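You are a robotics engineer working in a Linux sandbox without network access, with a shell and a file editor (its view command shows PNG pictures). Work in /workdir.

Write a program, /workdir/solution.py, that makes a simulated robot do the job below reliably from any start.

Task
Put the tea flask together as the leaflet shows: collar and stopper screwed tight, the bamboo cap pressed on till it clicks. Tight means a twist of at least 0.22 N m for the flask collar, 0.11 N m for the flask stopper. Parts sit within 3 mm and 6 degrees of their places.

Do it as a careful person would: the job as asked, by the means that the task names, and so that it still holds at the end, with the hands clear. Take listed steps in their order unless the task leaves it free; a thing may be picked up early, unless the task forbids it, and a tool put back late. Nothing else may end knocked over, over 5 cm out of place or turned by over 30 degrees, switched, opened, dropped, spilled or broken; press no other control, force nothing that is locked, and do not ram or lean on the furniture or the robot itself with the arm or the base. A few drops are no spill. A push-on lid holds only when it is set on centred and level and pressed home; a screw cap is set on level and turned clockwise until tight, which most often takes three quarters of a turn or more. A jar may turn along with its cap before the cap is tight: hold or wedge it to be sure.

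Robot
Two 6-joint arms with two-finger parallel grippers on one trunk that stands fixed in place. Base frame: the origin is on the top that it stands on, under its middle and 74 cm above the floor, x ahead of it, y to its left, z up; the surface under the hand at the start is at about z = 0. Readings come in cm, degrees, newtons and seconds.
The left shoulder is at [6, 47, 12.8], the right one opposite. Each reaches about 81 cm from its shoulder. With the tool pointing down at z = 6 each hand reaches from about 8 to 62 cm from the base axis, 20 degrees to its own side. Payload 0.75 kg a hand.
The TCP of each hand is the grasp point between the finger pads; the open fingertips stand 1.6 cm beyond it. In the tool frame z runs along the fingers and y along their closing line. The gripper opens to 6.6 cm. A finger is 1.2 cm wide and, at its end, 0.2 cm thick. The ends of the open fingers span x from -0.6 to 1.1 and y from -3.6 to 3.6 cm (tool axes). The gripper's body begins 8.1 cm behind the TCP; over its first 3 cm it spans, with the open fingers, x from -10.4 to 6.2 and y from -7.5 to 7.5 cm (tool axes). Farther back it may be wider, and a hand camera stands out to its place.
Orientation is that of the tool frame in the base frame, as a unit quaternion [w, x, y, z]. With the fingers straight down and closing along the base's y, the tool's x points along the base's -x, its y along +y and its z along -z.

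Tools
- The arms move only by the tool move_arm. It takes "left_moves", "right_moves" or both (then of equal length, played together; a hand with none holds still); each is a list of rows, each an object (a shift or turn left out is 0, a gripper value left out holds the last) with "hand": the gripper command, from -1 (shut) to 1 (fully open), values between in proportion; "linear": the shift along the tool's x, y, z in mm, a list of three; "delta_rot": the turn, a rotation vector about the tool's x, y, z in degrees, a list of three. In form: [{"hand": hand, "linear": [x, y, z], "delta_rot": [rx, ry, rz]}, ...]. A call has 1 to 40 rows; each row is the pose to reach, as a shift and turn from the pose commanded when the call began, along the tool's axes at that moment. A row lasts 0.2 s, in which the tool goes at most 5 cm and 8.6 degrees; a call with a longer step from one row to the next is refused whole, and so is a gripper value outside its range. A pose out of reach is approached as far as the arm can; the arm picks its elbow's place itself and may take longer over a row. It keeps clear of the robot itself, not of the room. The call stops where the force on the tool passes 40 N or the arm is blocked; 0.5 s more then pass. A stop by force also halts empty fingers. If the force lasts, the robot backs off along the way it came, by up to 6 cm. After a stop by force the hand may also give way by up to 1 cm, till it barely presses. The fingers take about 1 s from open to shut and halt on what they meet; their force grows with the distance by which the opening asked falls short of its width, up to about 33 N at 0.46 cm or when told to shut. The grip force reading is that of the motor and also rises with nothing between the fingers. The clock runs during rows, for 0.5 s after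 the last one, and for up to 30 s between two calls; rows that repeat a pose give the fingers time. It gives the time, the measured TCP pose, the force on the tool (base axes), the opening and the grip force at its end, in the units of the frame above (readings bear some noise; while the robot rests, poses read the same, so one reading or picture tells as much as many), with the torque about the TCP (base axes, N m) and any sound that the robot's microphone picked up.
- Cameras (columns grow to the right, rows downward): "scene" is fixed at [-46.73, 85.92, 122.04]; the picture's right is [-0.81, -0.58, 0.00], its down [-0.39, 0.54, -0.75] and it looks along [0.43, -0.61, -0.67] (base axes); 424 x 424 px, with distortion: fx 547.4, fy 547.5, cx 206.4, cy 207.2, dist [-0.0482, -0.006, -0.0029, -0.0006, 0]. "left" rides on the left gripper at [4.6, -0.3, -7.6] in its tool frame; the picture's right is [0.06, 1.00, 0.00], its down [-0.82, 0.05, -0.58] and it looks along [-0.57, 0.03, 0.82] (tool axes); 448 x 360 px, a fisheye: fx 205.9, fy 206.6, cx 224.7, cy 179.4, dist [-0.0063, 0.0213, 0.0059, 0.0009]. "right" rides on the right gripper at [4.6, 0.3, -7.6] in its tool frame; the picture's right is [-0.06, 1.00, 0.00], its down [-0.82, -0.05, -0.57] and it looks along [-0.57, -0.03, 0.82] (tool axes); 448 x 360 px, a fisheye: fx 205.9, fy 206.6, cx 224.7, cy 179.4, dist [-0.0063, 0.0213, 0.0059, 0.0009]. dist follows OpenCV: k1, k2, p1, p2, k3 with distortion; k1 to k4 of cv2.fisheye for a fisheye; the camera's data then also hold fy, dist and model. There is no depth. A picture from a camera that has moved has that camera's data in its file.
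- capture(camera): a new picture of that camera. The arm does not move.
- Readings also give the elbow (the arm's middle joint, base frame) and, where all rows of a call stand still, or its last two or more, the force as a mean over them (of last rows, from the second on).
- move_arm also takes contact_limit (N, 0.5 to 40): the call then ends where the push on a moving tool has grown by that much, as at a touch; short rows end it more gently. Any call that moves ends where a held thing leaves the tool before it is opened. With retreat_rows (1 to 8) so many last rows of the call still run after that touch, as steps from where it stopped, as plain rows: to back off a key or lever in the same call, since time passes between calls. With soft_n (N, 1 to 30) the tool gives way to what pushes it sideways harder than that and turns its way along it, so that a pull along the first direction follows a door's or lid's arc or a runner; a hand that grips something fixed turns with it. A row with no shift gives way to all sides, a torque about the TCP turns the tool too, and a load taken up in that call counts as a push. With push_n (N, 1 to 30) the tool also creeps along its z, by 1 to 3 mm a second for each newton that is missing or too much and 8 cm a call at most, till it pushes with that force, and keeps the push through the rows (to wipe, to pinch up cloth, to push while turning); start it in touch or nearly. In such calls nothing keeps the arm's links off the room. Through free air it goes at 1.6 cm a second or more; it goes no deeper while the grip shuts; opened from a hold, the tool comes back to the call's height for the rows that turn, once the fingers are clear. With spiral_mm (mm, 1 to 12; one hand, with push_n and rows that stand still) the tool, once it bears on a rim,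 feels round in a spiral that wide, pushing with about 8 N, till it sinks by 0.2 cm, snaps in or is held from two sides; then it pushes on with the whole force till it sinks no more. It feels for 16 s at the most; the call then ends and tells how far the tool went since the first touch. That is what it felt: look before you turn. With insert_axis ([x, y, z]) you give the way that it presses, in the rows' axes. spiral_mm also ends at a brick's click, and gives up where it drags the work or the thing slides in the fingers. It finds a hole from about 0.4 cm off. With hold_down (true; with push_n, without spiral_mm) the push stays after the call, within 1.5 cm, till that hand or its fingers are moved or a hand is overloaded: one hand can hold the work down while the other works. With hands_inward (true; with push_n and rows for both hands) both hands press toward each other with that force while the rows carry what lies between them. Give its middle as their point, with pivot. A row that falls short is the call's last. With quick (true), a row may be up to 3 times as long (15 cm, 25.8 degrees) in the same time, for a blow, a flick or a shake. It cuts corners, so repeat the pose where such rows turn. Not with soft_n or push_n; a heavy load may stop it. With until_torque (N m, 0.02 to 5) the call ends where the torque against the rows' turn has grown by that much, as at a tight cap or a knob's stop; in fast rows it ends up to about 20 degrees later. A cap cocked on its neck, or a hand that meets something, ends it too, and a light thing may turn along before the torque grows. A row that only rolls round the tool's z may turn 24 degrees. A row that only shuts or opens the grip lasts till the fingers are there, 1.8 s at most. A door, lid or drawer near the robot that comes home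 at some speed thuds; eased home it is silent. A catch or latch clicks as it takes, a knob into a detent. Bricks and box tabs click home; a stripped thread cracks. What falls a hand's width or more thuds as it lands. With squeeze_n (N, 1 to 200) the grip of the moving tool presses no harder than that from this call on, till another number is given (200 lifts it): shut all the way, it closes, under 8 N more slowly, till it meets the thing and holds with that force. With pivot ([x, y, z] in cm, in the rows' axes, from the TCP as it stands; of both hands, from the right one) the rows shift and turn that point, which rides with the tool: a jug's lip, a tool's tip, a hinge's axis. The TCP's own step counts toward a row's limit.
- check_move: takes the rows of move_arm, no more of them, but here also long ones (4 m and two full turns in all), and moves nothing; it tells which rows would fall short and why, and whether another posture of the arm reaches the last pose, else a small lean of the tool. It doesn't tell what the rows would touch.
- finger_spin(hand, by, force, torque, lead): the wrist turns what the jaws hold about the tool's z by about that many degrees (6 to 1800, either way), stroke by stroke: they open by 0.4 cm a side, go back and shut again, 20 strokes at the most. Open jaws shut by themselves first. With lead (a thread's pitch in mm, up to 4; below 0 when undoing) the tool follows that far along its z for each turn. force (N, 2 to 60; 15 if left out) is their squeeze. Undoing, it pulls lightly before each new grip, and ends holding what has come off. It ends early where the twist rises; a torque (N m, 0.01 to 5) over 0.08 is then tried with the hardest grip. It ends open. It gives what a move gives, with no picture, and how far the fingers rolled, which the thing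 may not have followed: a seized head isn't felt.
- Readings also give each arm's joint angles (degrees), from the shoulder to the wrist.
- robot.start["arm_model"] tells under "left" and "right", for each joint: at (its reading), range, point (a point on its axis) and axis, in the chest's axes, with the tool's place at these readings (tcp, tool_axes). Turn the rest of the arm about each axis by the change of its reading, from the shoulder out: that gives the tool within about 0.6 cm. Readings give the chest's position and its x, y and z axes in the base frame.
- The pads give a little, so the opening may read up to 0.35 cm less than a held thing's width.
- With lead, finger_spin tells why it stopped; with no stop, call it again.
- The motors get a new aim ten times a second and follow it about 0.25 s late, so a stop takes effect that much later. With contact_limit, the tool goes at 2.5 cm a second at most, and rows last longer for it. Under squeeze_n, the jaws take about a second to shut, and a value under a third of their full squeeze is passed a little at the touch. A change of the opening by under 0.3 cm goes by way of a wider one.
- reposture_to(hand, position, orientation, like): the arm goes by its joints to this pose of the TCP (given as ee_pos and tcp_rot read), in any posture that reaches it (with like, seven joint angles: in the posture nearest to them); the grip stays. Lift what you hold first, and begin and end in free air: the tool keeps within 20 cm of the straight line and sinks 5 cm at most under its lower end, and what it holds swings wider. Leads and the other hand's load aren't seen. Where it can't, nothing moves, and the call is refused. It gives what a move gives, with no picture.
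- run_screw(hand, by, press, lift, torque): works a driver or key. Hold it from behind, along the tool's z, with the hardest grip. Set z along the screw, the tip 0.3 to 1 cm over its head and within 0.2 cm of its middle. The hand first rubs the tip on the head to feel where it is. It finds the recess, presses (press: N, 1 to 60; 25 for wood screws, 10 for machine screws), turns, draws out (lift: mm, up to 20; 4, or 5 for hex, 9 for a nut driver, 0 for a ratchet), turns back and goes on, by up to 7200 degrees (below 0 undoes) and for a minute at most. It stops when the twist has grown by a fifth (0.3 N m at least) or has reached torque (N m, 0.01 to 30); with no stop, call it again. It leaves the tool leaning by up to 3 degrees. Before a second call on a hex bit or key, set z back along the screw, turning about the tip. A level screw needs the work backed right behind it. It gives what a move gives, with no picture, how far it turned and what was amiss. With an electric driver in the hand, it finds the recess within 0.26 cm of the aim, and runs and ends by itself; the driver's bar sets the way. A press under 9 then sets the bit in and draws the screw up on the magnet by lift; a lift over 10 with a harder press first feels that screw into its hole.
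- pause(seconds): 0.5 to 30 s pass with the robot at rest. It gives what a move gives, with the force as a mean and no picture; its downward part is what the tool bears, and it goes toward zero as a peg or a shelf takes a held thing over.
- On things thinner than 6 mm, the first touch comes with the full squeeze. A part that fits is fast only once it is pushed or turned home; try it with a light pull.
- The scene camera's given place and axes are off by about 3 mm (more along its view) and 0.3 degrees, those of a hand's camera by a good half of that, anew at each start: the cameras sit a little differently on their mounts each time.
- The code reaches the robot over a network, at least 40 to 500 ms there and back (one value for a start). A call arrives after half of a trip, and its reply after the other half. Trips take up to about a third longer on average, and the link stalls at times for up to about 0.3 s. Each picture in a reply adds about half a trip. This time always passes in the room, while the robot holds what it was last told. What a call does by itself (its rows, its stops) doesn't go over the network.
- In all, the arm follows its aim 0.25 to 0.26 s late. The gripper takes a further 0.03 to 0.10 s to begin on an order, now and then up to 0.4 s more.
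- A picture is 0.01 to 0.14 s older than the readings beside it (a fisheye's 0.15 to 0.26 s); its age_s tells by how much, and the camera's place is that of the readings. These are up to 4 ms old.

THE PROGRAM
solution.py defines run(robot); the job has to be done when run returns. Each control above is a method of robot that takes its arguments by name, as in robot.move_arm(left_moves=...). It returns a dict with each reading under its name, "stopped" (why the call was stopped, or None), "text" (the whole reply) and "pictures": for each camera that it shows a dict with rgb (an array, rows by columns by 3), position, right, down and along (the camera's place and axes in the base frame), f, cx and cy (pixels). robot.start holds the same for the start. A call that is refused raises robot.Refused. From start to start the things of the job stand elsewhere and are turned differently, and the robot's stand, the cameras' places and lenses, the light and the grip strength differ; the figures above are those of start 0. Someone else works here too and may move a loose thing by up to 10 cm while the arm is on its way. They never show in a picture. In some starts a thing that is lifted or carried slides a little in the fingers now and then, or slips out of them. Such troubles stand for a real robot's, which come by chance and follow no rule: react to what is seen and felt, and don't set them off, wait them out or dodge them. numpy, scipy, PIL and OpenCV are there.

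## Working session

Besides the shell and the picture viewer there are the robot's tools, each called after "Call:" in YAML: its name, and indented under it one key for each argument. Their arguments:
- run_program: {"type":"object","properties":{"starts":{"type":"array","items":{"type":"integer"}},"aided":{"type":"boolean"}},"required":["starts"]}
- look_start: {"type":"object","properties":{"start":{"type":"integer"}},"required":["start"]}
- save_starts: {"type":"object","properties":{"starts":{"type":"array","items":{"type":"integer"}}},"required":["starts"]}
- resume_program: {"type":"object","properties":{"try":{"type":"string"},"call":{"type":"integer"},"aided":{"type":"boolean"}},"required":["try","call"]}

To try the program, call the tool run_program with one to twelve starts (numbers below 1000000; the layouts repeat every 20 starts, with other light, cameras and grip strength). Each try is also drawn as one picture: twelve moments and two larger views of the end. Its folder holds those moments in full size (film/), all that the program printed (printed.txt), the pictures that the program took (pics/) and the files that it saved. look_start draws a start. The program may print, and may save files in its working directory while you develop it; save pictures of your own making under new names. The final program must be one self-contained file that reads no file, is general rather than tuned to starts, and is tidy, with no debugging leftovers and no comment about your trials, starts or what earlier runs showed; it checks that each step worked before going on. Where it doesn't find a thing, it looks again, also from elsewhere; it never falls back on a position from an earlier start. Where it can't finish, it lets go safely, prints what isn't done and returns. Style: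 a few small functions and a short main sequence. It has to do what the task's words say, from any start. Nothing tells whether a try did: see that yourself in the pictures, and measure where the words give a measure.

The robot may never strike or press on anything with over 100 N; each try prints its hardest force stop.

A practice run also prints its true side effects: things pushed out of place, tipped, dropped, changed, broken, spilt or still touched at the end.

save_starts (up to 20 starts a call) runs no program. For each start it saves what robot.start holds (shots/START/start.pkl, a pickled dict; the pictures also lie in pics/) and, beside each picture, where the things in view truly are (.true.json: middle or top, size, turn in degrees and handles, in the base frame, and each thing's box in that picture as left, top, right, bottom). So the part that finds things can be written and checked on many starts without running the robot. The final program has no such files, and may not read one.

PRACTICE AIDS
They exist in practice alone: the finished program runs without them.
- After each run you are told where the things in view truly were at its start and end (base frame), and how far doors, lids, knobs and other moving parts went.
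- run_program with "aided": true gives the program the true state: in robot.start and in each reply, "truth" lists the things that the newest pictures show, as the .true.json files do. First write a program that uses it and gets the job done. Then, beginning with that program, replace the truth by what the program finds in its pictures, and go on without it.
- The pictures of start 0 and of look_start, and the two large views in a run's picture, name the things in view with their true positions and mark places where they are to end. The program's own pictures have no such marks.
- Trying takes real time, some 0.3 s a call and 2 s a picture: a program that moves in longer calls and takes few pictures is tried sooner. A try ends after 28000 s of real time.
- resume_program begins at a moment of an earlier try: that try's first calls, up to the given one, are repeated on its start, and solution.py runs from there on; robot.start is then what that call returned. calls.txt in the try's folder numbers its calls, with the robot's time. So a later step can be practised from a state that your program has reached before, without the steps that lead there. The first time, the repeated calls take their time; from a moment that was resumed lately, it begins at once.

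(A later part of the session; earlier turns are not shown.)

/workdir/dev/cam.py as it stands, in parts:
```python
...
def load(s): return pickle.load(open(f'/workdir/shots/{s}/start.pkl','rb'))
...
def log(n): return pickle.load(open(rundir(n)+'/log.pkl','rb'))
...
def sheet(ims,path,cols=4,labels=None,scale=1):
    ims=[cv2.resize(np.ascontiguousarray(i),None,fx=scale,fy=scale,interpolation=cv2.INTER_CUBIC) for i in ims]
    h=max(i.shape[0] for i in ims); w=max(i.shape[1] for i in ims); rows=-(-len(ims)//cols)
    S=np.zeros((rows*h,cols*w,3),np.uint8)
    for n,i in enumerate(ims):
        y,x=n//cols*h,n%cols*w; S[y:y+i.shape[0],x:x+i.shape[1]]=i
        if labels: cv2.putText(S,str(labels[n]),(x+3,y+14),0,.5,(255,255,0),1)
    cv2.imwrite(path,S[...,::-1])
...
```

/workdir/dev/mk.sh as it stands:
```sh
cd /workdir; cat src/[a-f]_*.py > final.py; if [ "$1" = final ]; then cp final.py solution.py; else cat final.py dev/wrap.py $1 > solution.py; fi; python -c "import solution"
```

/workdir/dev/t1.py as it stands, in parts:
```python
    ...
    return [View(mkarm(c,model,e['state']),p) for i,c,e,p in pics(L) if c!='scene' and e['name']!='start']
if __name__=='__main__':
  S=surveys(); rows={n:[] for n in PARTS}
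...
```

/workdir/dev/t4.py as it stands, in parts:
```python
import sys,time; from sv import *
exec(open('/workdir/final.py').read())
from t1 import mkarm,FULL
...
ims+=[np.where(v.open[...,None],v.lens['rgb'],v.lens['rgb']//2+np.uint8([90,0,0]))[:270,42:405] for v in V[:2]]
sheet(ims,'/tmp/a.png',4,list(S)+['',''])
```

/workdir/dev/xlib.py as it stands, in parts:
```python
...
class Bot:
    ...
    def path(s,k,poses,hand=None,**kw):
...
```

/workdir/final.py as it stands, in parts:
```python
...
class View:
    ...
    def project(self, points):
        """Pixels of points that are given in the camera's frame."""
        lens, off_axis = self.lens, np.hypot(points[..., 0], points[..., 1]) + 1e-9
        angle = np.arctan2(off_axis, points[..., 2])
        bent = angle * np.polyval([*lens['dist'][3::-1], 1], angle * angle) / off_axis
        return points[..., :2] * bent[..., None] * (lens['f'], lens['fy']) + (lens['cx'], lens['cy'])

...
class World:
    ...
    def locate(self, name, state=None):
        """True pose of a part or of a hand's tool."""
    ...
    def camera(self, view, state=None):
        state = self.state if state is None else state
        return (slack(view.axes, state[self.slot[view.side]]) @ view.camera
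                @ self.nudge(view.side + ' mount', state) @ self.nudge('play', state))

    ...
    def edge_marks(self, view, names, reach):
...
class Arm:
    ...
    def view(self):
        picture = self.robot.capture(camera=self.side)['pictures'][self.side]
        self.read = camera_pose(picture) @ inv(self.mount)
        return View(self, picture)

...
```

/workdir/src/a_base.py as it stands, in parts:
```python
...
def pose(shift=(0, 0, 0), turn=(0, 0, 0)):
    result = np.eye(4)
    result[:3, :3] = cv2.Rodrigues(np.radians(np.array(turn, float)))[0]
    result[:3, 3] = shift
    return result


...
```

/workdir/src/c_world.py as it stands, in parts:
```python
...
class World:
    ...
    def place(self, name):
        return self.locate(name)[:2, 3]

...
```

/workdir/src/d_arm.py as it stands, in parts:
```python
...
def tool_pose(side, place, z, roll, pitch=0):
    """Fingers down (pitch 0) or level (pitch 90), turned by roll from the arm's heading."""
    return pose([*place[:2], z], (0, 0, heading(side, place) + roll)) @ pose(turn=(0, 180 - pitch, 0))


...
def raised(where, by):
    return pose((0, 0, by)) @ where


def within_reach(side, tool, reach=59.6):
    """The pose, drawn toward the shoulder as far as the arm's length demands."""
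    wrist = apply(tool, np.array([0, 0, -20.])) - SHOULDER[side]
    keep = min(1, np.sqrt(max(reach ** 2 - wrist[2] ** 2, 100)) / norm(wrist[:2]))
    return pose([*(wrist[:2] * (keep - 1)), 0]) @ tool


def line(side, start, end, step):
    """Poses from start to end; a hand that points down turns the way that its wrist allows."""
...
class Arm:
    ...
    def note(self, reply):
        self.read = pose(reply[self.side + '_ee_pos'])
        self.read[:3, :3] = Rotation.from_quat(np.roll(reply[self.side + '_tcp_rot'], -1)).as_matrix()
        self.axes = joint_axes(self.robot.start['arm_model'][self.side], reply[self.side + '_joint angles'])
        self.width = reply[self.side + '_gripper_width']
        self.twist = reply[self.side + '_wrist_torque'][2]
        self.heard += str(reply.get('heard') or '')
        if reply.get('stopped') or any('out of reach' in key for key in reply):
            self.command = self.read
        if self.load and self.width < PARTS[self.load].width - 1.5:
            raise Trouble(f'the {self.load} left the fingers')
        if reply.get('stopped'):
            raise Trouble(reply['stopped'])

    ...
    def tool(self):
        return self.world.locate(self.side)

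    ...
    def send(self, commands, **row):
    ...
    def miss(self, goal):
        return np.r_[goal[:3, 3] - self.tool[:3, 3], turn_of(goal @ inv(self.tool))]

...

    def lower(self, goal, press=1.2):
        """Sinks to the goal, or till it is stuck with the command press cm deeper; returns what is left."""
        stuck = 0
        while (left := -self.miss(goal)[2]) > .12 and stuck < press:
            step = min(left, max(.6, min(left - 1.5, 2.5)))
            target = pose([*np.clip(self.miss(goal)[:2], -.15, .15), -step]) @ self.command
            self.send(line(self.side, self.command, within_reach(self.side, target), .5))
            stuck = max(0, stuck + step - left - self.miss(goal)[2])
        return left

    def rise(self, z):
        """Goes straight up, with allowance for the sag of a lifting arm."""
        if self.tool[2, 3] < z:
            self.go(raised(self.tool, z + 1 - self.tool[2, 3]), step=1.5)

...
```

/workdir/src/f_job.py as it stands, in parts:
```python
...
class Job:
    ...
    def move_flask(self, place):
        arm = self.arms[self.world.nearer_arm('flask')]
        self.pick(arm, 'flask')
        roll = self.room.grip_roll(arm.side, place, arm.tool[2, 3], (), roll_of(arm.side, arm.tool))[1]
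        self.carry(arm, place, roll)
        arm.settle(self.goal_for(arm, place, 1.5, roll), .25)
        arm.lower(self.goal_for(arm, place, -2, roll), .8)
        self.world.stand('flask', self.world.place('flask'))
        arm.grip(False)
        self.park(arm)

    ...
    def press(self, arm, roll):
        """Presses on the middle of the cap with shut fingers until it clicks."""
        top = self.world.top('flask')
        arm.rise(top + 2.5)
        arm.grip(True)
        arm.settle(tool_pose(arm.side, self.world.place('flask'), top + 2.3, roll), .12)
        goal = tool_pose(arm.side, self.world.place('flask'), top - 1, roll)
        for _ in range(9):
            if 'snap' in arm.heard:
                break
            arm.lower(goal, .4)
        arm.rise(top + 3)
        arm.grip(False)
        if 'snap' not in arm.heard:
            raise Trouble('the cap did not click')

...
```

```bash
cd /workdir/dev; cat > dz.py <<'E'
import sys; from cam import *
L=pickle.load(open(sys.argv[1]+'/log.pkl','rb')); k=sys.argv[2]
for i in range(int(sys.argv[3]),int(sys.argv[4])+1):
    e=L[i]; r=e['r']
    if e['name']=='move_arm' and k+'_moves' in e['k']: m=e['k'][k+'_moves']; print(i,len(m),np.round(m[-1]['linear'],1),r[k+'_ee_pos'],r[k+'_force'],r[k+'_wrist_torque'],r[k+'_joint angles'],r[k+'_gripper_width'])
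E
python dz.py ../runs/014_start1 right 19 71
```

```text
19 2 [22.5  6.8  5.3] [18.79, -14.46, 19.99] [-2.9, -7.4, -1.6] [-0.31, 0.08, 0.04] [67.7, -1.0, 0.0, 96.6, 1.5, 85.4, -161.9] 6.61
20 9 [ 0.2  0.7 59.5] [18.79, -14.02, 14.49] [-0.3, 0.6, 4.6] [-0.33, 0.07, 0.03] [68.0, 1.2, 0.0, 104.7, 1.5, 74.3, -161.9] 6.61
21 8 [ 2.3  3.8 -1.7] [19.22, -14.18, 14.44] [0.4, 3.0, 3.1] [-0.27, 0.13, -0.02] [67.2, 1.2, 0.0, 104.8, 1.6, 74.1, -161.7] 6.61
22 8 [-0.1 -2.3 -2.2] [19.11, -13.95, 14.74] [1.0, 2.6, 4.3] [-0.32, 0.06, 0.02] [67.5, 1.2, 0.0, 104.2, 1.6, 74.5, -161.9] 6.61
23 8 [-1.1  0.1  0.9] [19.04, -14.02, 14.78] [-0.1, 1.6, 4.1] [-0.33, 0.02, 0.02] [67.5, 0.9, 0.0, 104.4, 1.6, 74.3, -161.9] 6.61
25 6 [-0.9  0.7 25. ] [19.01, -14.13, 12.42] [0.7, 0.8, 4.1] [-0.31, 0.02, -0.01] [67.5, 1.9, 0.0, 108.0, 1.6, 69.6, -161.9] 6.61
26 2 [0.7 0.1 7.2] [19.08, -13.96, 11.71] [0.2, 0.4, 4.2] [-0.3, 0.05, 0.06] [67.5, 2.7, 0.0, 108.4, 1.6, 68.4, -162.0] 6.61
27 2 [-1.   0.7  6. ] [19.02, -14.14, 11.1] [0.0, 0.3, 4.5] [-0.3, 0.0, 0.02] [67.5, 2.8, 0.0, 109.5, 1.6, 67.1, -162.1] 6.61
28 2 [ 0.8 -0.1  6. ] [19.04, -14.07, 10.45] [-0.3, 0.9, 3.8] [-0.33, 0.05, 0.05] [67.5, 3.4, 0.0, 110.1, 1.7, 66.0, -162.2] 6.61
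29 1 [0.2 0.2 2.4] [19.06, -14.02, 10.24] [-0.6, 1.1, 5.2] [-0.32, 0.07, 0.0] [67.5, 3.6, 0.0, 110.3, 1.7, 65.6, -162.2] 6.61
30 1 [0. 0. 0.] [19.05, -14.01, 10.21] [0.9, 1.5, 9.4] [-0.5, 0.16, -0.01] [67.5, 3.7, 0.0, 110.3, 1.8, 65.5, -162.4] 5.12
31 6 [  0.8  -0.7 -62.2] [19.1, -14.24, 15.07] [1.0, 2.3, -8.0] [0.27, -0.13, -0.01] [67.3, 1.3, 0.0, 103.4, 1.7, 76.3, -162.5] 5.12
32 11 [ 127.7 -111.2    5.3] [19.08, 2.58, 15.69] [-4.7, -16.5, -6.2] [0.32, -0.02, 0.0] [74.6, 32.8, 0.0, 55.6, 1.6, 91.5, -161.5] 5.12
33 8 [ 1.9  3.8 43.9] [19.34, 2.85, 11.61] [0.7, 0.9, 2.3] [-0.31, 0.13, 0.02] [74.4, 33.7, 0.0, 61.7, 1.6, 84.1, -161.6] 5.12
34 4 [ 1.1  1.6 17.5] [19.45, 3.01, 10.28] [-1.1, -0.2, 5.8] [-0.14, 0.01, 0.01] [74.3, 34.3, 0.0, 63.4, 1.7, 81.7, -162.2] 5.12
35 2 [-0.2  1.9  5.9] [19.47, 3.02, 10.27] [0.4, 6.4, 16.4] [-0.6, -0.1, -0.03] [74.3, 34.0, 0.0, 63.8, 1.7, 81.1, -162.2] 5.12
36 1 [-0.  0.  0.] [19.45, 3.0, 10.29] [1.8, 9.4, 2.9] [-0.31, -0.02, 0.01] [74.3, 34.0, 0.0, 63.8, 1.8, 81.2, -162.2] 6.59
37 9 [   1.    -4.2 -118.5] [19.6, 2.8, 20.95] [-4.4, -17.0, -7.1] [0.25, -0.17, 0.01] [74.0, 35.4, 0.0, 40.9, 1.9, 103.0, -162.2] 6.59
38 13 [-286.9  131.   -99.1] [14.79, -28.2, 30.18] [1.6, 6.9, 3.4] [0.29, -0.05, 0.02] [63.2, -27.0, 0.0, 101.8, 1.8, 104.9, -165.6] 6.59
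39 12 [ 235.9 -120.5   93.7] [21.3, -2.9, 21.01] [-3.5, -10.4, -4.0] [-0.11, 0.01, 0.02] [70.2, 21.9, 0.0, 63.2, 1.5, 94.7, -78.6] 6.59
41 3 [33.  -0.6  2.5] [24.07, -4.19, 20.14] [2.8, 5.8, 0.6] [0.1, -0.11, -0.01] [66.5, 21.9, 0.0, 64.9, 1.6, 93.8, -82.0] 6.59
42 16 [  0.8   2.2 127.3] [23.58, -4.3, 8.24] [0.5, 1.3, 4.2] [-0.35, 0.03, 0.02] [67.0, 24.0, 0.0, 84.6, 1.6, 71.1, -82.3] 6.59
43 8 [ 6.5 -2.5  0.3] [24.16, -4.43, 8.29] [-0.7, 0.9, 3.4] [-0.3, 0.13, -0.05] [66.2, 24.1, 0.0, 84.3, 1.7, 71.2, -81.5] 6.59
44 8 [-2.6  0.4  0.7] [23.89, -4.18, 8.21] [1.2, 0.8, 4.3] [-0.32, 0.19, -0.01] [66.7, 24.7, 0.0, 83.5, 1.6, 71.9, -81.5] 6.59
45 8 [1.  0.9 0. ] [24.04, -4.4, 7.97] [0.3, 3.1, 3.4] [-0.32, 0.05, 0.01] [66.4, 24.5, 0.0, 84.4, 1.6, 71.1, -82.3] 6.59
46 8 [-1.5 -0.2 -2.4] [23.78, -4.31, 7.95] [2.0, 5.2, 2.8] [-0.28, 0.21, -0.05] [66.7, 24.5, 0.0, 84.4, 1.6, 71.1, -81.5] 6.59
48 2 [ 0.2 -3.6 -7.5] [23.8, -4.27, 8.38] [-3.4, -7.3, -3.3] [0.31, -0.04, -0.05] [66.7, 24.5, 0.0, 83.6, 1.6, 72.2, -81.5] 6.59
49 7 [-0.1  0.1  5. ] [23.98, -4.07, 8.48] [-0.2, 0.2, 3.8] [-0.22, 0.13, 0.0] [66.7, 24.5, 0.0, 83.3, 1.5, 71.8, -81.8] 6.59
51 4 [ 0.5  0.3 19.6] [24.01, -4.02, 6.77] [-0.4, 0.8, 4.1] [-0.31, 0.13, 0.01] [66.6, 25.6, 0.0, 84.9, 1.5, 69.0, -82.0] 6.59
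52 2 [0.2 0.5 6. ] [23.99, -4.07, 6.17] [-1.0, 0.6, 4.3] [-0.28, 0.12, -0.03] [66.6, 26.0, 0.0, 85.6, 1.5, 68.0, -82.0] 6.59
53 2 [ 0.2 -0.1  6. ] [24.0, -4.14, 5.5] [0.4, 1.3, 4.0] [-0.34, 0.11, -0.02] [66.6, 26.4, 0.0, 86.3, 1.5, 66.9, -82.0] 6.59
54 1 [-0.3 -0.7  4.9] [24.02, -4.02, 5.04] [0.4, 1.6, 4.3] [-0.29, 0.11, 0.0] [66.6, 26.9, 0.0, 86.3, 1.5, 66.3, -82.0] 6.59
55 1 [-0.  0. -0.] [24.02, -4.02, 5.0] [0.0, 1.2, 6.1] [-0.4, 0.21, -0.03] [66.6, 27.0, 0.0, 86.4, 1.6, 66.3, -82.2] 5.75
56 8 [  0.1  -1.4 -94.7] [24.11, -4.26, 12.76] [0.7, 2.0, -6.0] [0.31, -0.05, 0.03] [66.4, 23.4, 0.0, 76.7, 1.5, 81.4, -82.2] 5.75
57 13 [-10.2  14.    1.7] [22.85, -4.91, 13.88] [-4.2, -10.7, -3.0] [0.23, -0.21, -0.01] [67.5, 19.8, 0.0, 80.1, 1.7, 80.0, -168.5] 5.75
58 5 [  0.9  -0.8 -60.8] [22.92, -4.75, 19.4] [-1.6, -5.2, -5.6] [0.33, -0.11, -0.01] [67.4, 19.7, 0.0, 69.7, 1.7, 91.2, -168.5] 5.75
60 14 [ 43.4 -72.2  21.7] [19.25, 3.04, 17.52] [2.0, 11.7, 3.5] [-0.29, 0.12, 0.02] [74.5, 34.7, 0.0, 48.7, 1.7, 96.7, -161.5] 5.75
61 8 [ 2.1  4.3 -1.9] [19.67, 2.99, 17.34] [4.7, 16.4, 4.1] [-0.31, 0.13, 0.01] [74.1, 35.6, 0.0, 47.5, 1.7, 97.6, -162.5] 5.75
62 8 [-1.8 -1.6 -5.4] [19.53, 2.92, 17.36] [6.0, 21.0, 4.2] [-0.3, 0.09, -0.01] [74.2, 35.2, 0.0, 48.2, 1.7, 97.3, -161.7] 5.75
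63 8 [-0.3 -1.  -5. ] [19.45, 2.98, 17.85] [6.2, 22.2, 4.3] [-0.29, 0.09, 0.02] [74.3, 34.4, 0.0, 48.6, 1.5, 96.6, -161.9] 5.75
65 8 [-0.7 -0.2 -0.6] [19.35, 2.97, 17.94] [6.5, 23.8, 3.6] [-0.27, 0.14, -0.01] [74.4, 34.3, 0.0, 48.6, 1.5, 96.7, -161.9] 5.75
66 8 [-0.6  0.9  0.1] [19.47, 2.85, 17.95] [5.8, 22.1, 4.1] [-0.28, 0.13, 0.0] [74.3, 34.1, 0.0, 49.0, 1.5, 96.5, -162.0] 5.75
68 6 [-1.5  0.1 25. ] [19.43, 2.78, 15.52] [6.1, 21.1, 2.5] [-0.28, 0.16, 0.02] [74.3, 33.2, 0.0, 55.1, 1.5, 91.2, -162.0] 5.75
69 6 [-0.4  0.1 25. ] [19.37, 2.77, 13.19] [5.2, 18.1, 1.9] [-0.3, 0.16, -0.05] [74.4, 33.2, 0.0, 59.7, 1.5, 86.6, -162.0] 5.75
70 6 [ 0.1  0.5 25. ] [19.35, 2.79, 11.13] [3.8, 13.8, 2.0] [-0.29, 0.13, 0.01] [74.4, 33.2, 0.0, 63.7, 1.5, 82.1, -162.1] 5.75
71 6 [ 0.2  0.8 25. ] [19.36, 2.82, 9.46] [0.7, 2.1, 3.8] [-0.29, 0.1, -0.01] [74.4, 33.2, 0.0, 66.9, 1.5, 78.0, -162.2] 5.75
```

```bash
cd /workdir/src; python - <<'E'
import re
s=open('d_arm.py').read()
a=s.index("    def lower("); b=s.index("    def rise(")
s=s[:a]+'''    def lower(self, goal, press=7.):
        """Sinks to the goal, or till it bears on something with press newtons; returns what is left."""
        free, first = self.push, -self.miss(goal)[2]
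        left = first
        while left > .12:
            step = min(left, 1.5 if 2.2 < left < first - 2 else .6)
            target = pose([*np.clip(self.miss(goal)[:2], -.15, .15), -step]) @ self.command
            self.send(line(self.side, self.command, within_reach(self.side, target), .5))
            stalled, left = left + self.miss(goal)[2] < step / 2, -self.miss(goal)[2]
            if self.push - free > press * (1 if stalled else 2):
                break
        return left

'''+s[b:]
s=s.replace("        self.twist = reply","        self.push = reply[self.side + '_force'][2]\n        self.twist = reply")
open('d_arm.py','w').write(s)
s=open('f_job.py').read()
s=s.replace("-2, roll), .8)","-2, roll), 5)")
s=s.replace('''        goal = tool_pose(arm.side, self.world.place('flask'), top - 1, roll)
        for _ in range(9):
            if 'snap' in arm.heard:
                break
            arm.lower(goal, .4)
''','''        arm.lower(tool_pose(arm.side, self.world.place('flask'), top - 1, roll))
        while 'snap' not in arm.heard and arm.push < 32 and arm.tool[2, 3] > top:
            arm.send([raised(arm.command, -.25)])
''')
open('f_job.py','w').write(s)
E
sh ../dev/mk.sh
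```

```text
(no output)
```

Call:
run_program:
  starts: [1]
  aided: true

```text
start 1: the program ran to its end; ended at 633 s after 417 calls; force stops 0; side effects: none; picture: runs/015_start1/film.png
truly, at the start (base frame, cm): glass flask middle [19.3, -14.1, 6.0], turned -177.0 degrees; grip sleeve middle [24.1, -4.1, 2.8], turned 118.0 degrees; leaf basket middle [31.7, -27.6, 2.7], turned 70.0 degrees; flask collar middle [13.1, 16.9, 1.5], turned -177.0 degrees; flask stopper middle [15.5, -6.0, 1.2], turned 22.0 degrees; bamboo flask cap middle [33.3, 13.0, 1.7], turned 157.0 degrees; long mould wall middle [40.0, 50.5, 3.6], turned -93.0 degrees; dark wedge middle [31.2, 46.0, 1.9], turned -100.0 degrees; short mould wall middle [32.0, 55.0, 1.8], turned -10.0 degrees; press block middle [23.0, 52.0, 3.1], turned -96.0 degrees; brick mould leaflet middle [59.4, 71.0, 13.3], turned -90.0 degrees; iron mould bed middle [31.0, 71.0, 1.9], turned -90.0 degrees; steel lock bar middle [42.5, 73.0, 0.5], turned -2.0 degrees
truly, at the end (base frame, cm): glass flask middle [20.0, 3.1, 6.0], turned -171.0 degrees; grip sleeve middle [20.0, 3.1, 3.8], turned -154.0 degrees; flask collar middle [20.0, 3.1, 12.2], turned 176.0 degrees; bamboo flask cap middle [20.0, 3.1, 14.2], turned 137.0 degrees; dark wedge middle [31.2, 46.0, 1.9], turned -100.0 degrees; press block middle [23.0, 52.0, 3.1], turned -96.0 degrees; short mould wall middle [32.0, 55.0, 1.8], turned -10.0 degrees; long mould wall middle [40.0, 50.5, 3.6], turned -93.0 degrees
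 real 546
```

```bash
cd /workdir; d=$(ls -d runs/*_start* | tail -1); echo $d; grep -v "spin 15" $d/trace.txt | cut -c1-170 | tail -n +30 | head -110
```

```text
runs/015_start1
68   see r [81, 52] fla[-0.04  0.02  0.  ] sle[ 0.05 -0.01  0.01]t1.0/0 z13.02
81   lower r 13 [19.61  3.02  5.92] miss [-0.03 -0.03 -0.04] F [0.8, 0.1, 3.0]
82 SET_ON ['sleeve'] 24 calls t=136
85   see r [96, 60, 75] fla[ 0.03 -0.04  0.01] sto[-0.03  0.03  0.  ] sle[ 0.05 -0.11 -0.18]t1.6/0 z0.82
85 CHECK ['sleeve'] 3 calls t=140
87 MOUNT ['sleeve'] 71 calls t=145
87 station basket [19.73  3.06] 1.6
89   see r [96, 65] bas[ 0.07 -0.03  0.02] sto[-0.    0.03  0.  ]
95   settle r 5 [ 31.77 -27.63   7.68] miss [-0.04 -0.06 -0.11 -0.06 -0.08  0.3 ] lag [0.18 0.15 0.15]
96   see r [93] bas[ 0.03 -0.08  0.02]
101   lower r 5 [ 31.73 -27.68   5.2 ] miss [ 0.01  0.01 -0.  ] F [0.1, 1.3, 4.2]
102   grip r 4.0 [ 31.76 -27.76   5.14]
102 PICK ['basket'] 15 calls t=168
102   route [[31.8, -27.8, 13.1], [27.3, -16.2, 13.1], [22.8, -4.7, 13.1]]
106   see r [95, 73, 47] fla[ 0.05 -0.04  0.01] sle[ 0.07 -0.11 -0.2 ]t1.9/0 z0.81 bas[ 0.09 -0.01  0.19]t1.1/1 z14.39
109   settle r 3 [19.69  2.99 17.88] miss [-0.05 -0.05  0.08  0.19 -0.19  0.04] lag [ 0.03 -0.09  1.97]
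110   see r [41, 46, 54] fla[ 0.04 -0.05  0.01] bas[0.17 0.01 0.26]t0.3/0 z12.86 sle[ 0.03 -0.11 -0.27]t2.1/0 z0.73
112   settle r 2 [19.64  2.94 17.84] miss [-0.05  0.   -0.13 -0.08  0.17  0.12] lag [ 0.08 -0.2   2.05]
113   see r [49, 47, 53] fla[ 0.05 -0.06  0.01] bas[0.14 0.03 0.25]t0.9/0 z13.05 sle[ 0.02 -0.1  -0.3 ]t2.0/0 z0.71
117   settle r 4 [19.62  2.9  17.8 ] miss [-0.07  0.03  0.02  0.09 -0.02  0.27] lag [ 0.09 -0.03  1.82]
118   see r [50, 46, 52] fla[ 0.06 -0.06  0.01] bas[ 0.22 -0.    0.23]t1.1/0 z12.93 sle[ 0.01 -0.1  -0.31]t1.9/0 z0.69
125   lower r 7 [19.61  2.87 13.87] miss [0.04 0.01 0.05] F [4.8, 16.8, 2.9]
126 SET_ON ['basket'] 24 calls t=207
129   see r [57, 96] sle[-0.04 -0.08 -0.32]t1.8/0 z0.68 bas[-0.   -0.1   0.05]t0.4/0 z6.85
129 CHECK ['basket'] 3 calls t=210
131 MOUNT ['basket'] 44 calls t=214
131 station collar [19.7   3.06] 1.6
133   see l [53, 66] col[ 0.11 -0.09 -0.04] cap[ 0.08 -0.05 -0.  ]
139   settle l 5 [13.21 16.81  5.4 ] miss [ 0.06  0.1  -0.07 -0.14 -0.17  0.13] lag [-0.08  0.01 -0.02]
140   see l [61] col[ 0.11 -0.26 -0.05]
142   settle l 1 [13.21 16.64  5.4 ] miss [-0.03 -0.    0.06  0.12 -0.1   0.06] lag [-0.08  0.01 -0.02]
143   see l [61] col[ 0.12 -0.27 -0.05]
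145   settle l 1 [13.22 16.63  5.4 ] miss [ 0.02 -0.06  0.06  0.15 -0.09  0.07] lag [-0.08  0.01 -0.02]
146   see l [62] col[ 0.12 -0.26 -0.05]
148   settle l 1 [13.22 16.64  5.4 ] miss [-0.09 -0.01  0.09  0.22 -0.17  0.08] lag [-0.08  0.01 -0.02]
149   see l [60] col[ 0.12 -0.27 -0.05]
154   lower l 5 [13.22 16.63  2.3 ] miss [ 0.04  0.02 -0.08] F [-0.2, -2.0, 4.7]
155   grip l 5.29 [13.19 16.58  2.33]
155 PICK ['collar'] 24 calls t=254
155   route [[13.2, 16.6, 10.3], [13.1, 12.2, 10.3], [13.0, 7.9, 10.3]]
159   see l [61, 96, 40] sle[ 0.   -0.15 -0.29]t1.8/0 z0.71 bas[ 0.02 -0.15  0.13]t0.7/0 z6.93 col[ 0.03 -0.12 -0.08]t2.8/2 z13.27
163   settle r 2 [20.56 -2.46  8.8 ] miss [ 0.08  0.08  0.01  0.21 -0.31  0.18] lag [0.25 0.18 0.59]
167   grip r 4.83 [19.7   3.03  8.75]
167 HOLD [] 8 calls t=277
168   see l [51, 96, 40] sle[-0.05 -0.13 -0.28]t1.7/0 z0.72 bas[ 0.06 -0.14  0.12]t0.6/0 z6.92 col[ 0.03 -0.15 -0.02]t2.2/2 z13.73
173   settle l 5 [19.94  3.11 15.31] miss [ 0.02  0.08 -0.04 -0.01 -0.02 -0.08] lag [-0.13 -0.13  0.25]
174   see l [40, 49] col[-0.04 -0.22 -0.05]t1.6/0 z13.00 sle[-0.06 -0.12 -0.28]t1.5/0 z0.72
177   settle l 3 [19.94  3.1  15.32] miss [-0.06  0.04 -0.02 -0.01 -0.13  0.07] lag [-0.05 -0.07  0.59]
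178   see l [40, 48] col[-0.03 -0.2  -0.04]t2.2/0 z12.91 sle[-0.07 -0.11 -0.27]t1.4/0 z0.73
183   settle l 5 [19.92  3.2  15.33] miss [-0.05 -0.08 -0.02  0.09 -0.08  0.12] lag [-0.17 -0.07  0.94]
184   see l [42, 49] col[-0.12 -0.2  -0.07]t0.2/2 z12.98 sle[-0.06 -0.12 -0.27]t1.3/0 z0.73
188   lower l 4 [19.95  3.17 12.23] miss [ 0.11  0.1  -1.53] F [0.2, -2.9, 9.5]
189 SET_ON ['collar'] 34 calls t=315
192   settle l 2 [19.78  3.02 13.7 ] miss [-0.08 -0.    0.02 -0.14 -0.22  0.15] lag [-0.08 -0.12  0.28]
193   grip l 5.28 [19.85  3.01 13.65]
218   settle l 1 [19.78  3.02 13.44] miss [ 0.03 -0.04  0.25 -0.8  -0.36  0.14] lag [-0.08 -0.12  0.28]
219   grip l 5.29 [19.81  3.06 13.1 ]
246   settle l 3 [19.78  3.02 13.18] miss [-0.03 -0.02 -0.09 -0.3  -0.06 -0.11] lag [-0.01 -0.07  1.28]
247   grip l 5.3 [19.82  3.02 13.16]
256   spin 4 roll 55 lag 5.7 M 0.84 z 13.09 Fz 4 w 5.30
258 SCREW ['collar'] 69 calls t=392
264   see l [53, 56] sle[ 0.03 -0.24 -0.28]t1.3/0 z0.73 col[-0.01 -0.2   0.08]t0.1/0 z10.83
264 CHECK ['collar'] 2 calls t=406
266 MOUNT ['collar'] 135 calls t=410
266 station stopper [19.77  2.89] 1.7
268   see r [61] sto[ 0.08 -0.05  0.  ]
272   settle r 3 [15.58 -6.05  4.75] miss [ 0.03 -0.08  0.03  0.25  0.02  0.09] lag [0.1  0.19 0.16]
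273   see r [56] sto[ 0.02 -0.09  0.  ]
276   lower r 3 [15.52 -6.09  3.  ] miss [ 0.01 -0.01  0.01] F [-0.3, 2.1, 4.1]
277   grip r 3.23 [15.48 -6.08  2.96]
277 PICK ['stopper'] 11 calls t=430
277   route [[15.5, -6.1, 11.0], [19.2, -5.5, 11.0], [22.9, -4.8, 11.0]]
281   see r [53, 62, 27] sle[ 0.16 -0.11 -0.28]t1.3/0 z0.72 col[ 0.1  -0.06  0.01]t0.2/0 z10.76 sto[ 0.09 -0.17 -0.07]t2.2/2 z15.03
286   settle l 3 [18.24  8.26  8.8 ] miss [-0.07  0.09 -0.25  0.41 -0.05  0.03] lag [ 0.03 -0.26  0.5 ]
290   grip l 5.08 [19.98  2.97  8.59]
290 HOLD [] 9 calls t=453
291   see r [47, 54, 27] sle[ 0.17 -0.06 -0.29]t1.3/0 z0.71 col[ 0.1  -0.11  0.02]t0.2/0 z10.77 sto[ 0.06 -0.12 -0.03]t1.7/1 z15.57
294   settle r 3 [20.05  3.07 17.81] miss [-0.    0.01  0.02  0.05 -0.26 -0.06] lag [ 0.11 -0.15  1.99]
295   see r [24, 42, 32] sto[-0.06 -0.1  -0.18]t0.2/0 z14.62 sle[ 0.1  -0.05 -0.28]t1.2/0 z0.72 col[ 0.12 -0.    0.01]t0.4/0 z10.76
301   lower r 6 [20.13  3.1  14.75] miss [ 0.04  0.1  -1.4 ] F [2.4, 7.1, 16.2]
302 SET_ON ['stopper'] 25 calls t=470
303   spin 1.462235740701317 roll 160 lag 0.3 M 0.05 z 15.86 Fz 2 w 6.60
306   settle r 3 [20.04  3.07 16.1 ] miss [ 0.06 -0.07 -0.06 -0.08  0.03  0.09] lag [0.11 0.09 0.7 ]
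307   grip r 3.24 [20.08  3.14 15.95]
332   settle r 1 [20.04  3.07 15.84] miss [-0.   -0.03  0.3   0.23 -0.07  0.22] lag [0.11 0.09 0.7 ]
333   grip r 3.18 [20.06  3.06 15.52]
350   spin 4 roll -65 lag 2.8 M 0.42 z 15.33 Fz 12 w 3.18
351   spin 4 roll -68 lag 4.3 M 0.58 z 15.34 Fz 0 w 3.18
353 SCREW ['stopper'] 51 calls t=525
359   see r [53, 44, 43] sle[ 0.15  0.01 -0.28]t1.2/0 z0.72 col[ 0.06 -0.04  0.01]t0.5/0 z10.76 sto[ 0.21 -0.12  0.21]t0.8/0 z12.91
359 CHECK ['stopper'] 2 calls t=541
361 MOUNT ['stopper'] 95 calls t=546
361 station cap [20.19  3.03] 2.5
363   see l [48] cap[ 0.12 -0.17 -0.  ]
367   settle l 3 [33.42 12.83  5.79] miss [-0.08  0.03  0.03 -0.23 -0.11  0.02] lag [ 0.02 -0.18  0.21]
368   see l [66] cap[ 0.09 -0.17 -0.01]
370   settle l 1 [33.39 12.83  5.79] miss [-0.08  0.03  0.   -0.25  0.04 -0.01] lag [ 0.02 -0.18  0.21]
371   see l [66] cap[ 0.09 -0.16 -0.01]
373   settle l 1 [33.39 12.84  5.79] miss [-0.   -0.06  0.05 -0.17 -0.07 -0.01] lag [ 0.02 -0.18  0.21]
374   see l [65] cap[ 0.12 -0.19 -0.01]
379   settle l 4 [33.42 12.81  5.79] miss [ 0.04 -0.05  0.07 -0.   -0.05 -0.  ] lag [-0.07 -0.06  0.12]
380   see l [65] cap[ 0.11 -0.19 -0.01]
386   lower l 6 [33.41 12.81  2.5 ] miss [-0.05  0.09  0.01] F [0.6, -1.0, 4.3]
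387   grip l 5.38 [33.42 12.75  2.43]
387 PICK ['cap'] 26 calls t=585
387   route [[33.4, 12.8, 10.4], [30.4, 10.0, 10.4], [27.3, 7.3, 10.4]]
391   see l [53, 46, 41, 38] sle[ 0.09 -0.01 -0.28]t1.2/0 z0.72 col[ 0.   -0.07  0.07]t0.7/0 z10.82 sto[ 0.18 -0.16  0.33]t0.4/0 z13.03 cap[ 0.07 -0.04  0.02]t2.4/2 z16.2
396   settle l 5 [20.27  3.17 18.38] miss [-0.03  0.12  0.26 -0.1  -0.04  0.09] lag [-0.05  0.16  1.54]
397   see l [39, 47, 26] cap[ 0.03  0.01 -0.01]t0.5/0 z15.69 sle[ 0.07  0.02 -0.28]t1.1/0 z0.72 col[-0.01 -0.04  0.08]t0.8/0 z10.83
404 !! {'heard': 'snap'}
```

```bash
cd /workdir; d=runs/015_start1; tail -n 14 $d/trace.txt | cut -c1-170; grep spin $d/trace.txt | awk '{printf "%s:%s/%s/%s ", $1,$5,$7,$9} END{print ""}'; python dev/dz.py $d left 398 414
```

```text
387   route [[33.4, 12.8, 10.4], [30.4, 10.0, 10.4], [27.3, 7.3, 10.4]]
391   see l [53, 46, 41, 38] sle[ 0.09 -0.01 -0.28]t1.2/0 z0.72 col[ 0.   -0.07  0.07]t0.7/0 z10.82 sto[ 0.18 -0.16  0.33]t0.4/0 z13.03 cap[ 0.07 -0.04  0.02]t2.4/2 z16.2
396   settle l 5 [20.27  3.17 18.38] miss [-0.03  0.12  0.26 -0.1  -0.04  0.09] lag [-0.05  0.16  1.54]
397   see l [39, 47, 26] cap[ 0.03  0.01 -0.01]t0.5/0 z15.69 sle[ 0.07  0.02 -0.28]t1.1/0 z0.72 col[-0.01 -0.04  0.08]t0.8/0 z10.83
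404 !! {'heard': 'snap'}
404   lower l 7 [20.25  3.19 13.56] miss [ 0.11  0.09 -1.29] F [1.7, -10.2, 14.3]
405 SET_ON ['cap'] 18 calls t=614
407   grip l 0.0 [20.12  3.31 19.18]
409   settle l 2 [20.11  3.04 18.24] miss [ 0.07  0.04  0.03  0.01 -0.14 -0.07] lag [-0.08 -0.08  0.38]
411   lower l 2 [20.11  3.04 14.94] miss [ 0.04  0.14 -2.66] F [1.7, -7.9, 14.3]
413 PRESS [] 8 calls t=627
415   see l [52, 19, 64] sle[ 0.06  0.15 -0.28]t1.1/0 z0.72 col[-0.01  0.08  0.09]t0.9/0 z10.84 cap[ 0.05  0.05 -0.1 ]t0.3/0 z12.40
415 CHECK ['cap'] 2 calls t=629
417 MOUNT ['cap'] 56 calls t=632
195:144/0.8/0.07 196:129/0.8/0.04 197:114/0.9/0.00 198:100/1.1/0.07 199:84/0.7/0.10 200:69/0.9/0.09 201:54/0.6/0.05 202:39/0.5/0.05 203:24/0.8/0.08 204:10/0.9/0.05 205:-6/0.8/0.07 206:-20/0.9/0.07 207:-36/0.5/0.01 208:-50/0.8/0.05 209:-66/0.5/0.08 210:-81/0.8/0.08 211:-96/0.7/0.08 212:-111/0.7/0.03 213:-126/0.6/0.06 214:-141/0.5/0.06 215:-156/0.8/0.03 221:144/0.6/0.03 222:129/0.9/0.03 223:114/0.7/0.09 224:99/0.9/0.04 225:84/0.8/0.05 226:69/0.7/0.03 227:54/0.8/0.05 228:39/0.6/0.07 229:24/0.5/0.03 230:9/0.4/0.05 231:-6/0.5/0.03 232:-21/0.6/0.06 233:-36/0.7/0.03 234:-51/0.6/0.06 235:-66/0.8/0.04 236:-81/0.6/0.00 237:-96/0.5/0.01 238:-111/0.7/0.08 239:-126/0.5/0.05 240:-141/0.7/0.04 241:-156/0.8/0.06 249:144/0.9/0.07 250:130/1.0/0.07 251:115/0.9/0.06 252:99/0.6/0.03 253:84/0.3/0.03 254:69/0.6/0.03 255:58/3.9/0.59 256:55/5.7/0.84 303:160/0.3/0.05 309:146/0.4/0.05 310:131/0.3/0.05 311:117/0.6/0.06 312:102/0.5/0.04 313:87/0.7/0.04 314:71/0.2/0.05 315:56/0.3/0.05 316:42/0.5/0.06 317:26/0.4/0.03 318:11/0.4/0.03 319:-4/0.4/0.06 320:-19/0.3/0.01 321:-34/0.4/0.02 322:-49/0.6/-0.04 323:-64/0.3/0.06 324:-79/0.5/0.02 325:-93/0.8/0.03 326:-109/0.6/-0.01 327:-124/0.6/0.06 328:-138/0.8/0.05 329:-153/0.7/0.01 335:146/0.4/0.02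 336:131/0.4/0.06 337:116/0.6/-0.01 338:101/0.2/0.01 339:86/0.4/0.00 340:71/0.3/0.02 341:56/0.3/0.06 342:41/0.4/0.07 343:26/0.4/0.06 344:11/0.5/-0.01 345:-4/0.4/0.06 346:-19/0.6/-0.01 347:-34/0.4/0.03 348:-48/0.8/0.12 349:-63/1.5/0.25 350:-65/2.8/0.42 351:-68/4.3/0.58 
398 2 [0.6 0.4 6. ] [20.46, 3.64, 17.55] [4.4, -14.1, 2.8] [0.18, 0.13, -0.01] [71.8, 20.6, 0.0, 71.8, -0.6, 88.8, 158.7] 5.38
399 2 [-1.5  0.7  6. ] [20.43, 3.8, 16.8] [5.1, -15.9, 2.5] [0.18, 0.15, 0.01] [71.8, 20.5, 0.0, 73.4, -0.6, 87.5, 158.7] 5.38
400 2 [0.  0.3 6. ] [20.44, 3.79, 16.42] [5.6, -14.5, 2.8] [0.22, 0.13, 0.0] [71.8, 20.5, 0.0, 74.2, -0.6, 86.5, 158.8] 5.38
401 2 [-0.1  0.4  6. ] [20.35, 3.82, 15.81] [4.6, -13.9, 2.7] [0.15, 0.13, 0.0] [71.9, 20.4, 0.0, 75.5, -0.6, 85.1, 158.8] 5.38
402 4 [ 0.  -0.4 15. ] [20.31, 3.73, 14.87] [4.3, -12.8, 6.1] [0.24, 0.13, 0.01] [72.0, 20.2, 0.0, 77.5, -0.6, 82.5, 158.9] 5.38
403 2 [-0.8 -0.8  6. ] [20.31, 3.75, 14.83] [3.1, -11.3, 10.2] [0.23, 0.1, 0.01] [72.0, 19.6, 0.0, 78.5, -0.6, 81.4, 158.9] 5.38
404 2 [-0.7 -0.8  6. ] [20.29, 3.72, 14.73] [1.7, -10.2, 14.3] [0.25, 0.17, -0.04] [72.0, 19.2, 0.0, 79.4, -0.6, 80.1, 158.6] 5.38
405 1 [0. 0. 0.] [20.28, 3.74, 14.74] [-1.4, 5.8, -2.6] [-0.22, -0.15, -0.05] [72.0, 19.1, 0.0, 79.5, -0.5, 80.1, 158.6] 6.61
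406 6 [  2.9   2.2 -64. ] [20.29, 3.94, 18.87] [1.1, -1.5, -5.7] [-0.23, 0.02, -0.02] [71.9, 18.2, 0.0, 72.9, -0.6, 87.9, 158.7] 6.61
407 1 [0. 0. 0.] [20.28, 3.9, 19.05] [2.1, -6.1, -2.6] [0.08, 0.1, -0.02] [71.9, 18.2, 0.0, 72.7, -0.5, 88.0, 158.7] 0.0
408 7 [-0.9  0.3 12. ] [20.3, 3.87, 19.28] [1.6, -2.7, 4.0] [0.17, 0.1, -0.01] [71.9, 18.8, 0.0, 71.3, -0.4, 89.5, 159.0] 0.0
409 7 [ 2.2  0.3 11.5] [20.2, 3.6, 18.11] [1.5, -5.0, 4.0] [0.21, 0.1, -0.01] [72.1, 20.5, 0.0, 70.9, -0.5, 89.7, 159.2] 0.0
410 2 [-0.3 -0.7  6. ] [20.2, 3.59, 17.57] [1.0, -2.2, 5.1] [0.23, 0.15, 0.02] [72.1, 20.5, 0.0, 71.9, -0.5, 88.6, 159.2] 0.0
411 2 [-0.4 -0.7  6. ] [20.23, 3.5, 17.49] [1.7, -7.9, 14.3] [0.24, 0.16, 0.04] [72.1, 20.2, 0.0, 72.6, -0.5, 87.6, 159.2] 0.0
412 3 [  2.7   1.7 -29.2] [20.23, 3.5, 19.5] [-3.5, 11.5, -4.2] [-0.2, -0.08, 0.02] [72.1, 20.8, 0.0, 67.7, -0.5, 92.7, 159.2] 0.0
413 1 [0. 0. 0.] [20.23, 3.42, 19.51] [0.0, -0.5, -0.1] [-0.2, -0.14, -0.03] [72.1, 20.9, 0.0, 67.7, -0.4, 92.6, 159.2] 6.61
414 4 [-46.9  69.4  -1.5] [13.55, 8.28, 19.19] [1.8, -13.5, 2.7] [0.18, 0.09, 0.0] [79.3, 8.6, 0.0, 86.0, -0.6, 87.8, 166.2] 6.61
```

View /workdir/runs/015_start1/film.png

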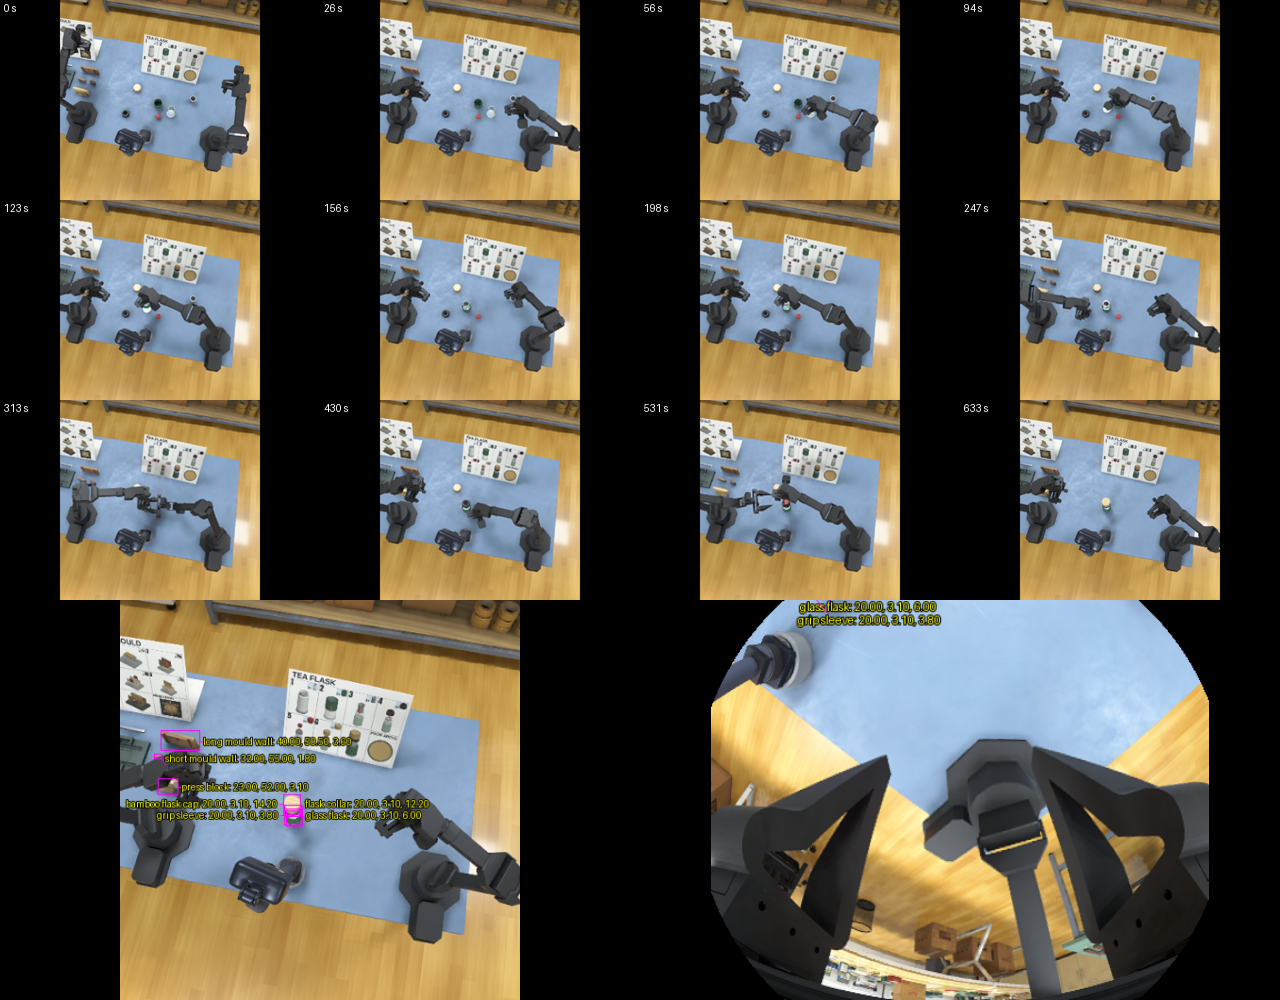

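```bash
cd /workdir/dev; cat > rp.py <<'E'
"""replays a run with its own solution.py; collects the refines"""
import sys,pickle,copy,numpy as np,cv2
from cam import sheet
class Fake:
    class Refused(Exception): pass
    def __init__(s,L,echo=0): s.L=L; s.i=0; s.start=L[0]['r']; s.echo=1
    def __getattr__(s,name):
        def f(**k):
            s.i+=1
            if s.i>=len(s.L): raise KeyboardInterrupt
            e=s.L[s.i]; assert e['name']==name,(s.i,e['name'],name)
            if 'refused' in e['r']: raise s.Refused(e['r']['refused'])
            return e['r']
        return f
def replay(d,upto=9999):
    import os,io,contextlib
    if os.path.exists(d+'/refines.pkl'): return pickle.load(open(d+'/refines.pkl','rb'))
    G={'__name__':'sol'}; exec(open(d+'/solution.py').read(),G); L=pickle.load(open(d+'/log.pkl','rb')); F=Fake(L); out=[]; f=G['World'].refine
    def g(w,view,names,*a,**k):
        o=dict(i=F.i,side=view.side,pic=view.lens,arms={n:(x.axes,x.read,x.width) for n,x in w.arms.items()},axes=view.axes,names=names,a=a,pre=copy.deepcopy((w.frames,w.state,w.cover)),truth={t['name'].split()[-1]:t for t in L[F.i]['r'].get('truth') or []})
        r=f(w,view,names,*a,**k); o['post']=copy.deepcopy((w.frames,w.state,w.cover)); out.append(o); return r
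    G['World'].refine=g
    with contextlib.redirect_stdout(io.StringIO()):
        try: G['run'](F)
        except KeyboardInterrupt: pass
    pickle.dump(out,open(d+'/refines.pkl','wb')); return out
def load():
    G={'__name__':'sol'}; exec(open('/workdir/final.py').read(),G); return G
class A: pass
def restore(G,o,when='post'):
    arms={}
    for n,(ax,rd,w) in o['arms'].items(): a=arms[n]=A(); a.side=n; a.axes=ax; a.read=rd; a.width=w
    W=G['World'](arms); W.frames,W.state,W.cover=copy.deepcopy(o[when]); v=G['View'](arms[o['side']],o['pic']); return W,v
def overlay(G,W,v,names,sc=4,half=(55,55),centre=None,gamma=.7):
    im=cv2.resize((255*(v.lens['rgb']/255.)**gamma).astype(np.uint8),None,fx=sc,fy=sc,interpolation=cv2.INTER_CUBIC); allp=[]
    for name,pts,px,nr,bl in W.edge_marks(v,names,.15):
        u=v.project(G['apply'](np.linalg.inv(W.camera(v))@W.locate(name),pts))
        if W.frames[name][0]!='table' or name=='flask' or len(names)==1: allp.append(u)
        for x in u: cv2.circle(im,tuple(((x+.5)*sc-.5).round().astype(int).tolist()),1,(255,0,255),-1)
        for x in px: cv2.circle(im,tuple(((x+.5)*sc-.5).round().astype(int).tolist()),1,(255,255,0),-1)
    p=np.vstack(allp); c=(p.min(0)+p.max(0))/2 if centre is None else np.array(centre); h=int(max(45,(p.max(0)-p.min(0)).max()/2+10))
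    return cv2.resize(cv2.getRectSubPix(im,(2*h*sc,2*h*sc),tuple((c*sc).tolist())),(500,500),interpolation=cv2.INTER_AREA)
if __name__=='__main__':
    R=replay(sys.argv[1]); G=load(); want=[int(x) for x in sys.argv[2:]]; ims=[]
    for o in R:
        if o['i'] in want: W,v=restore(G,o); ims.append(overlay(G,W,v,o['names']))
    sheet(ims,'/tmp/a.png',4,want)
E
time python rp.py ../runs/015_start1 85 106 118 168 178 295 359 397
```

```text
real	0m17.134s
user	0m21.909s
sys	0m1.387s
```

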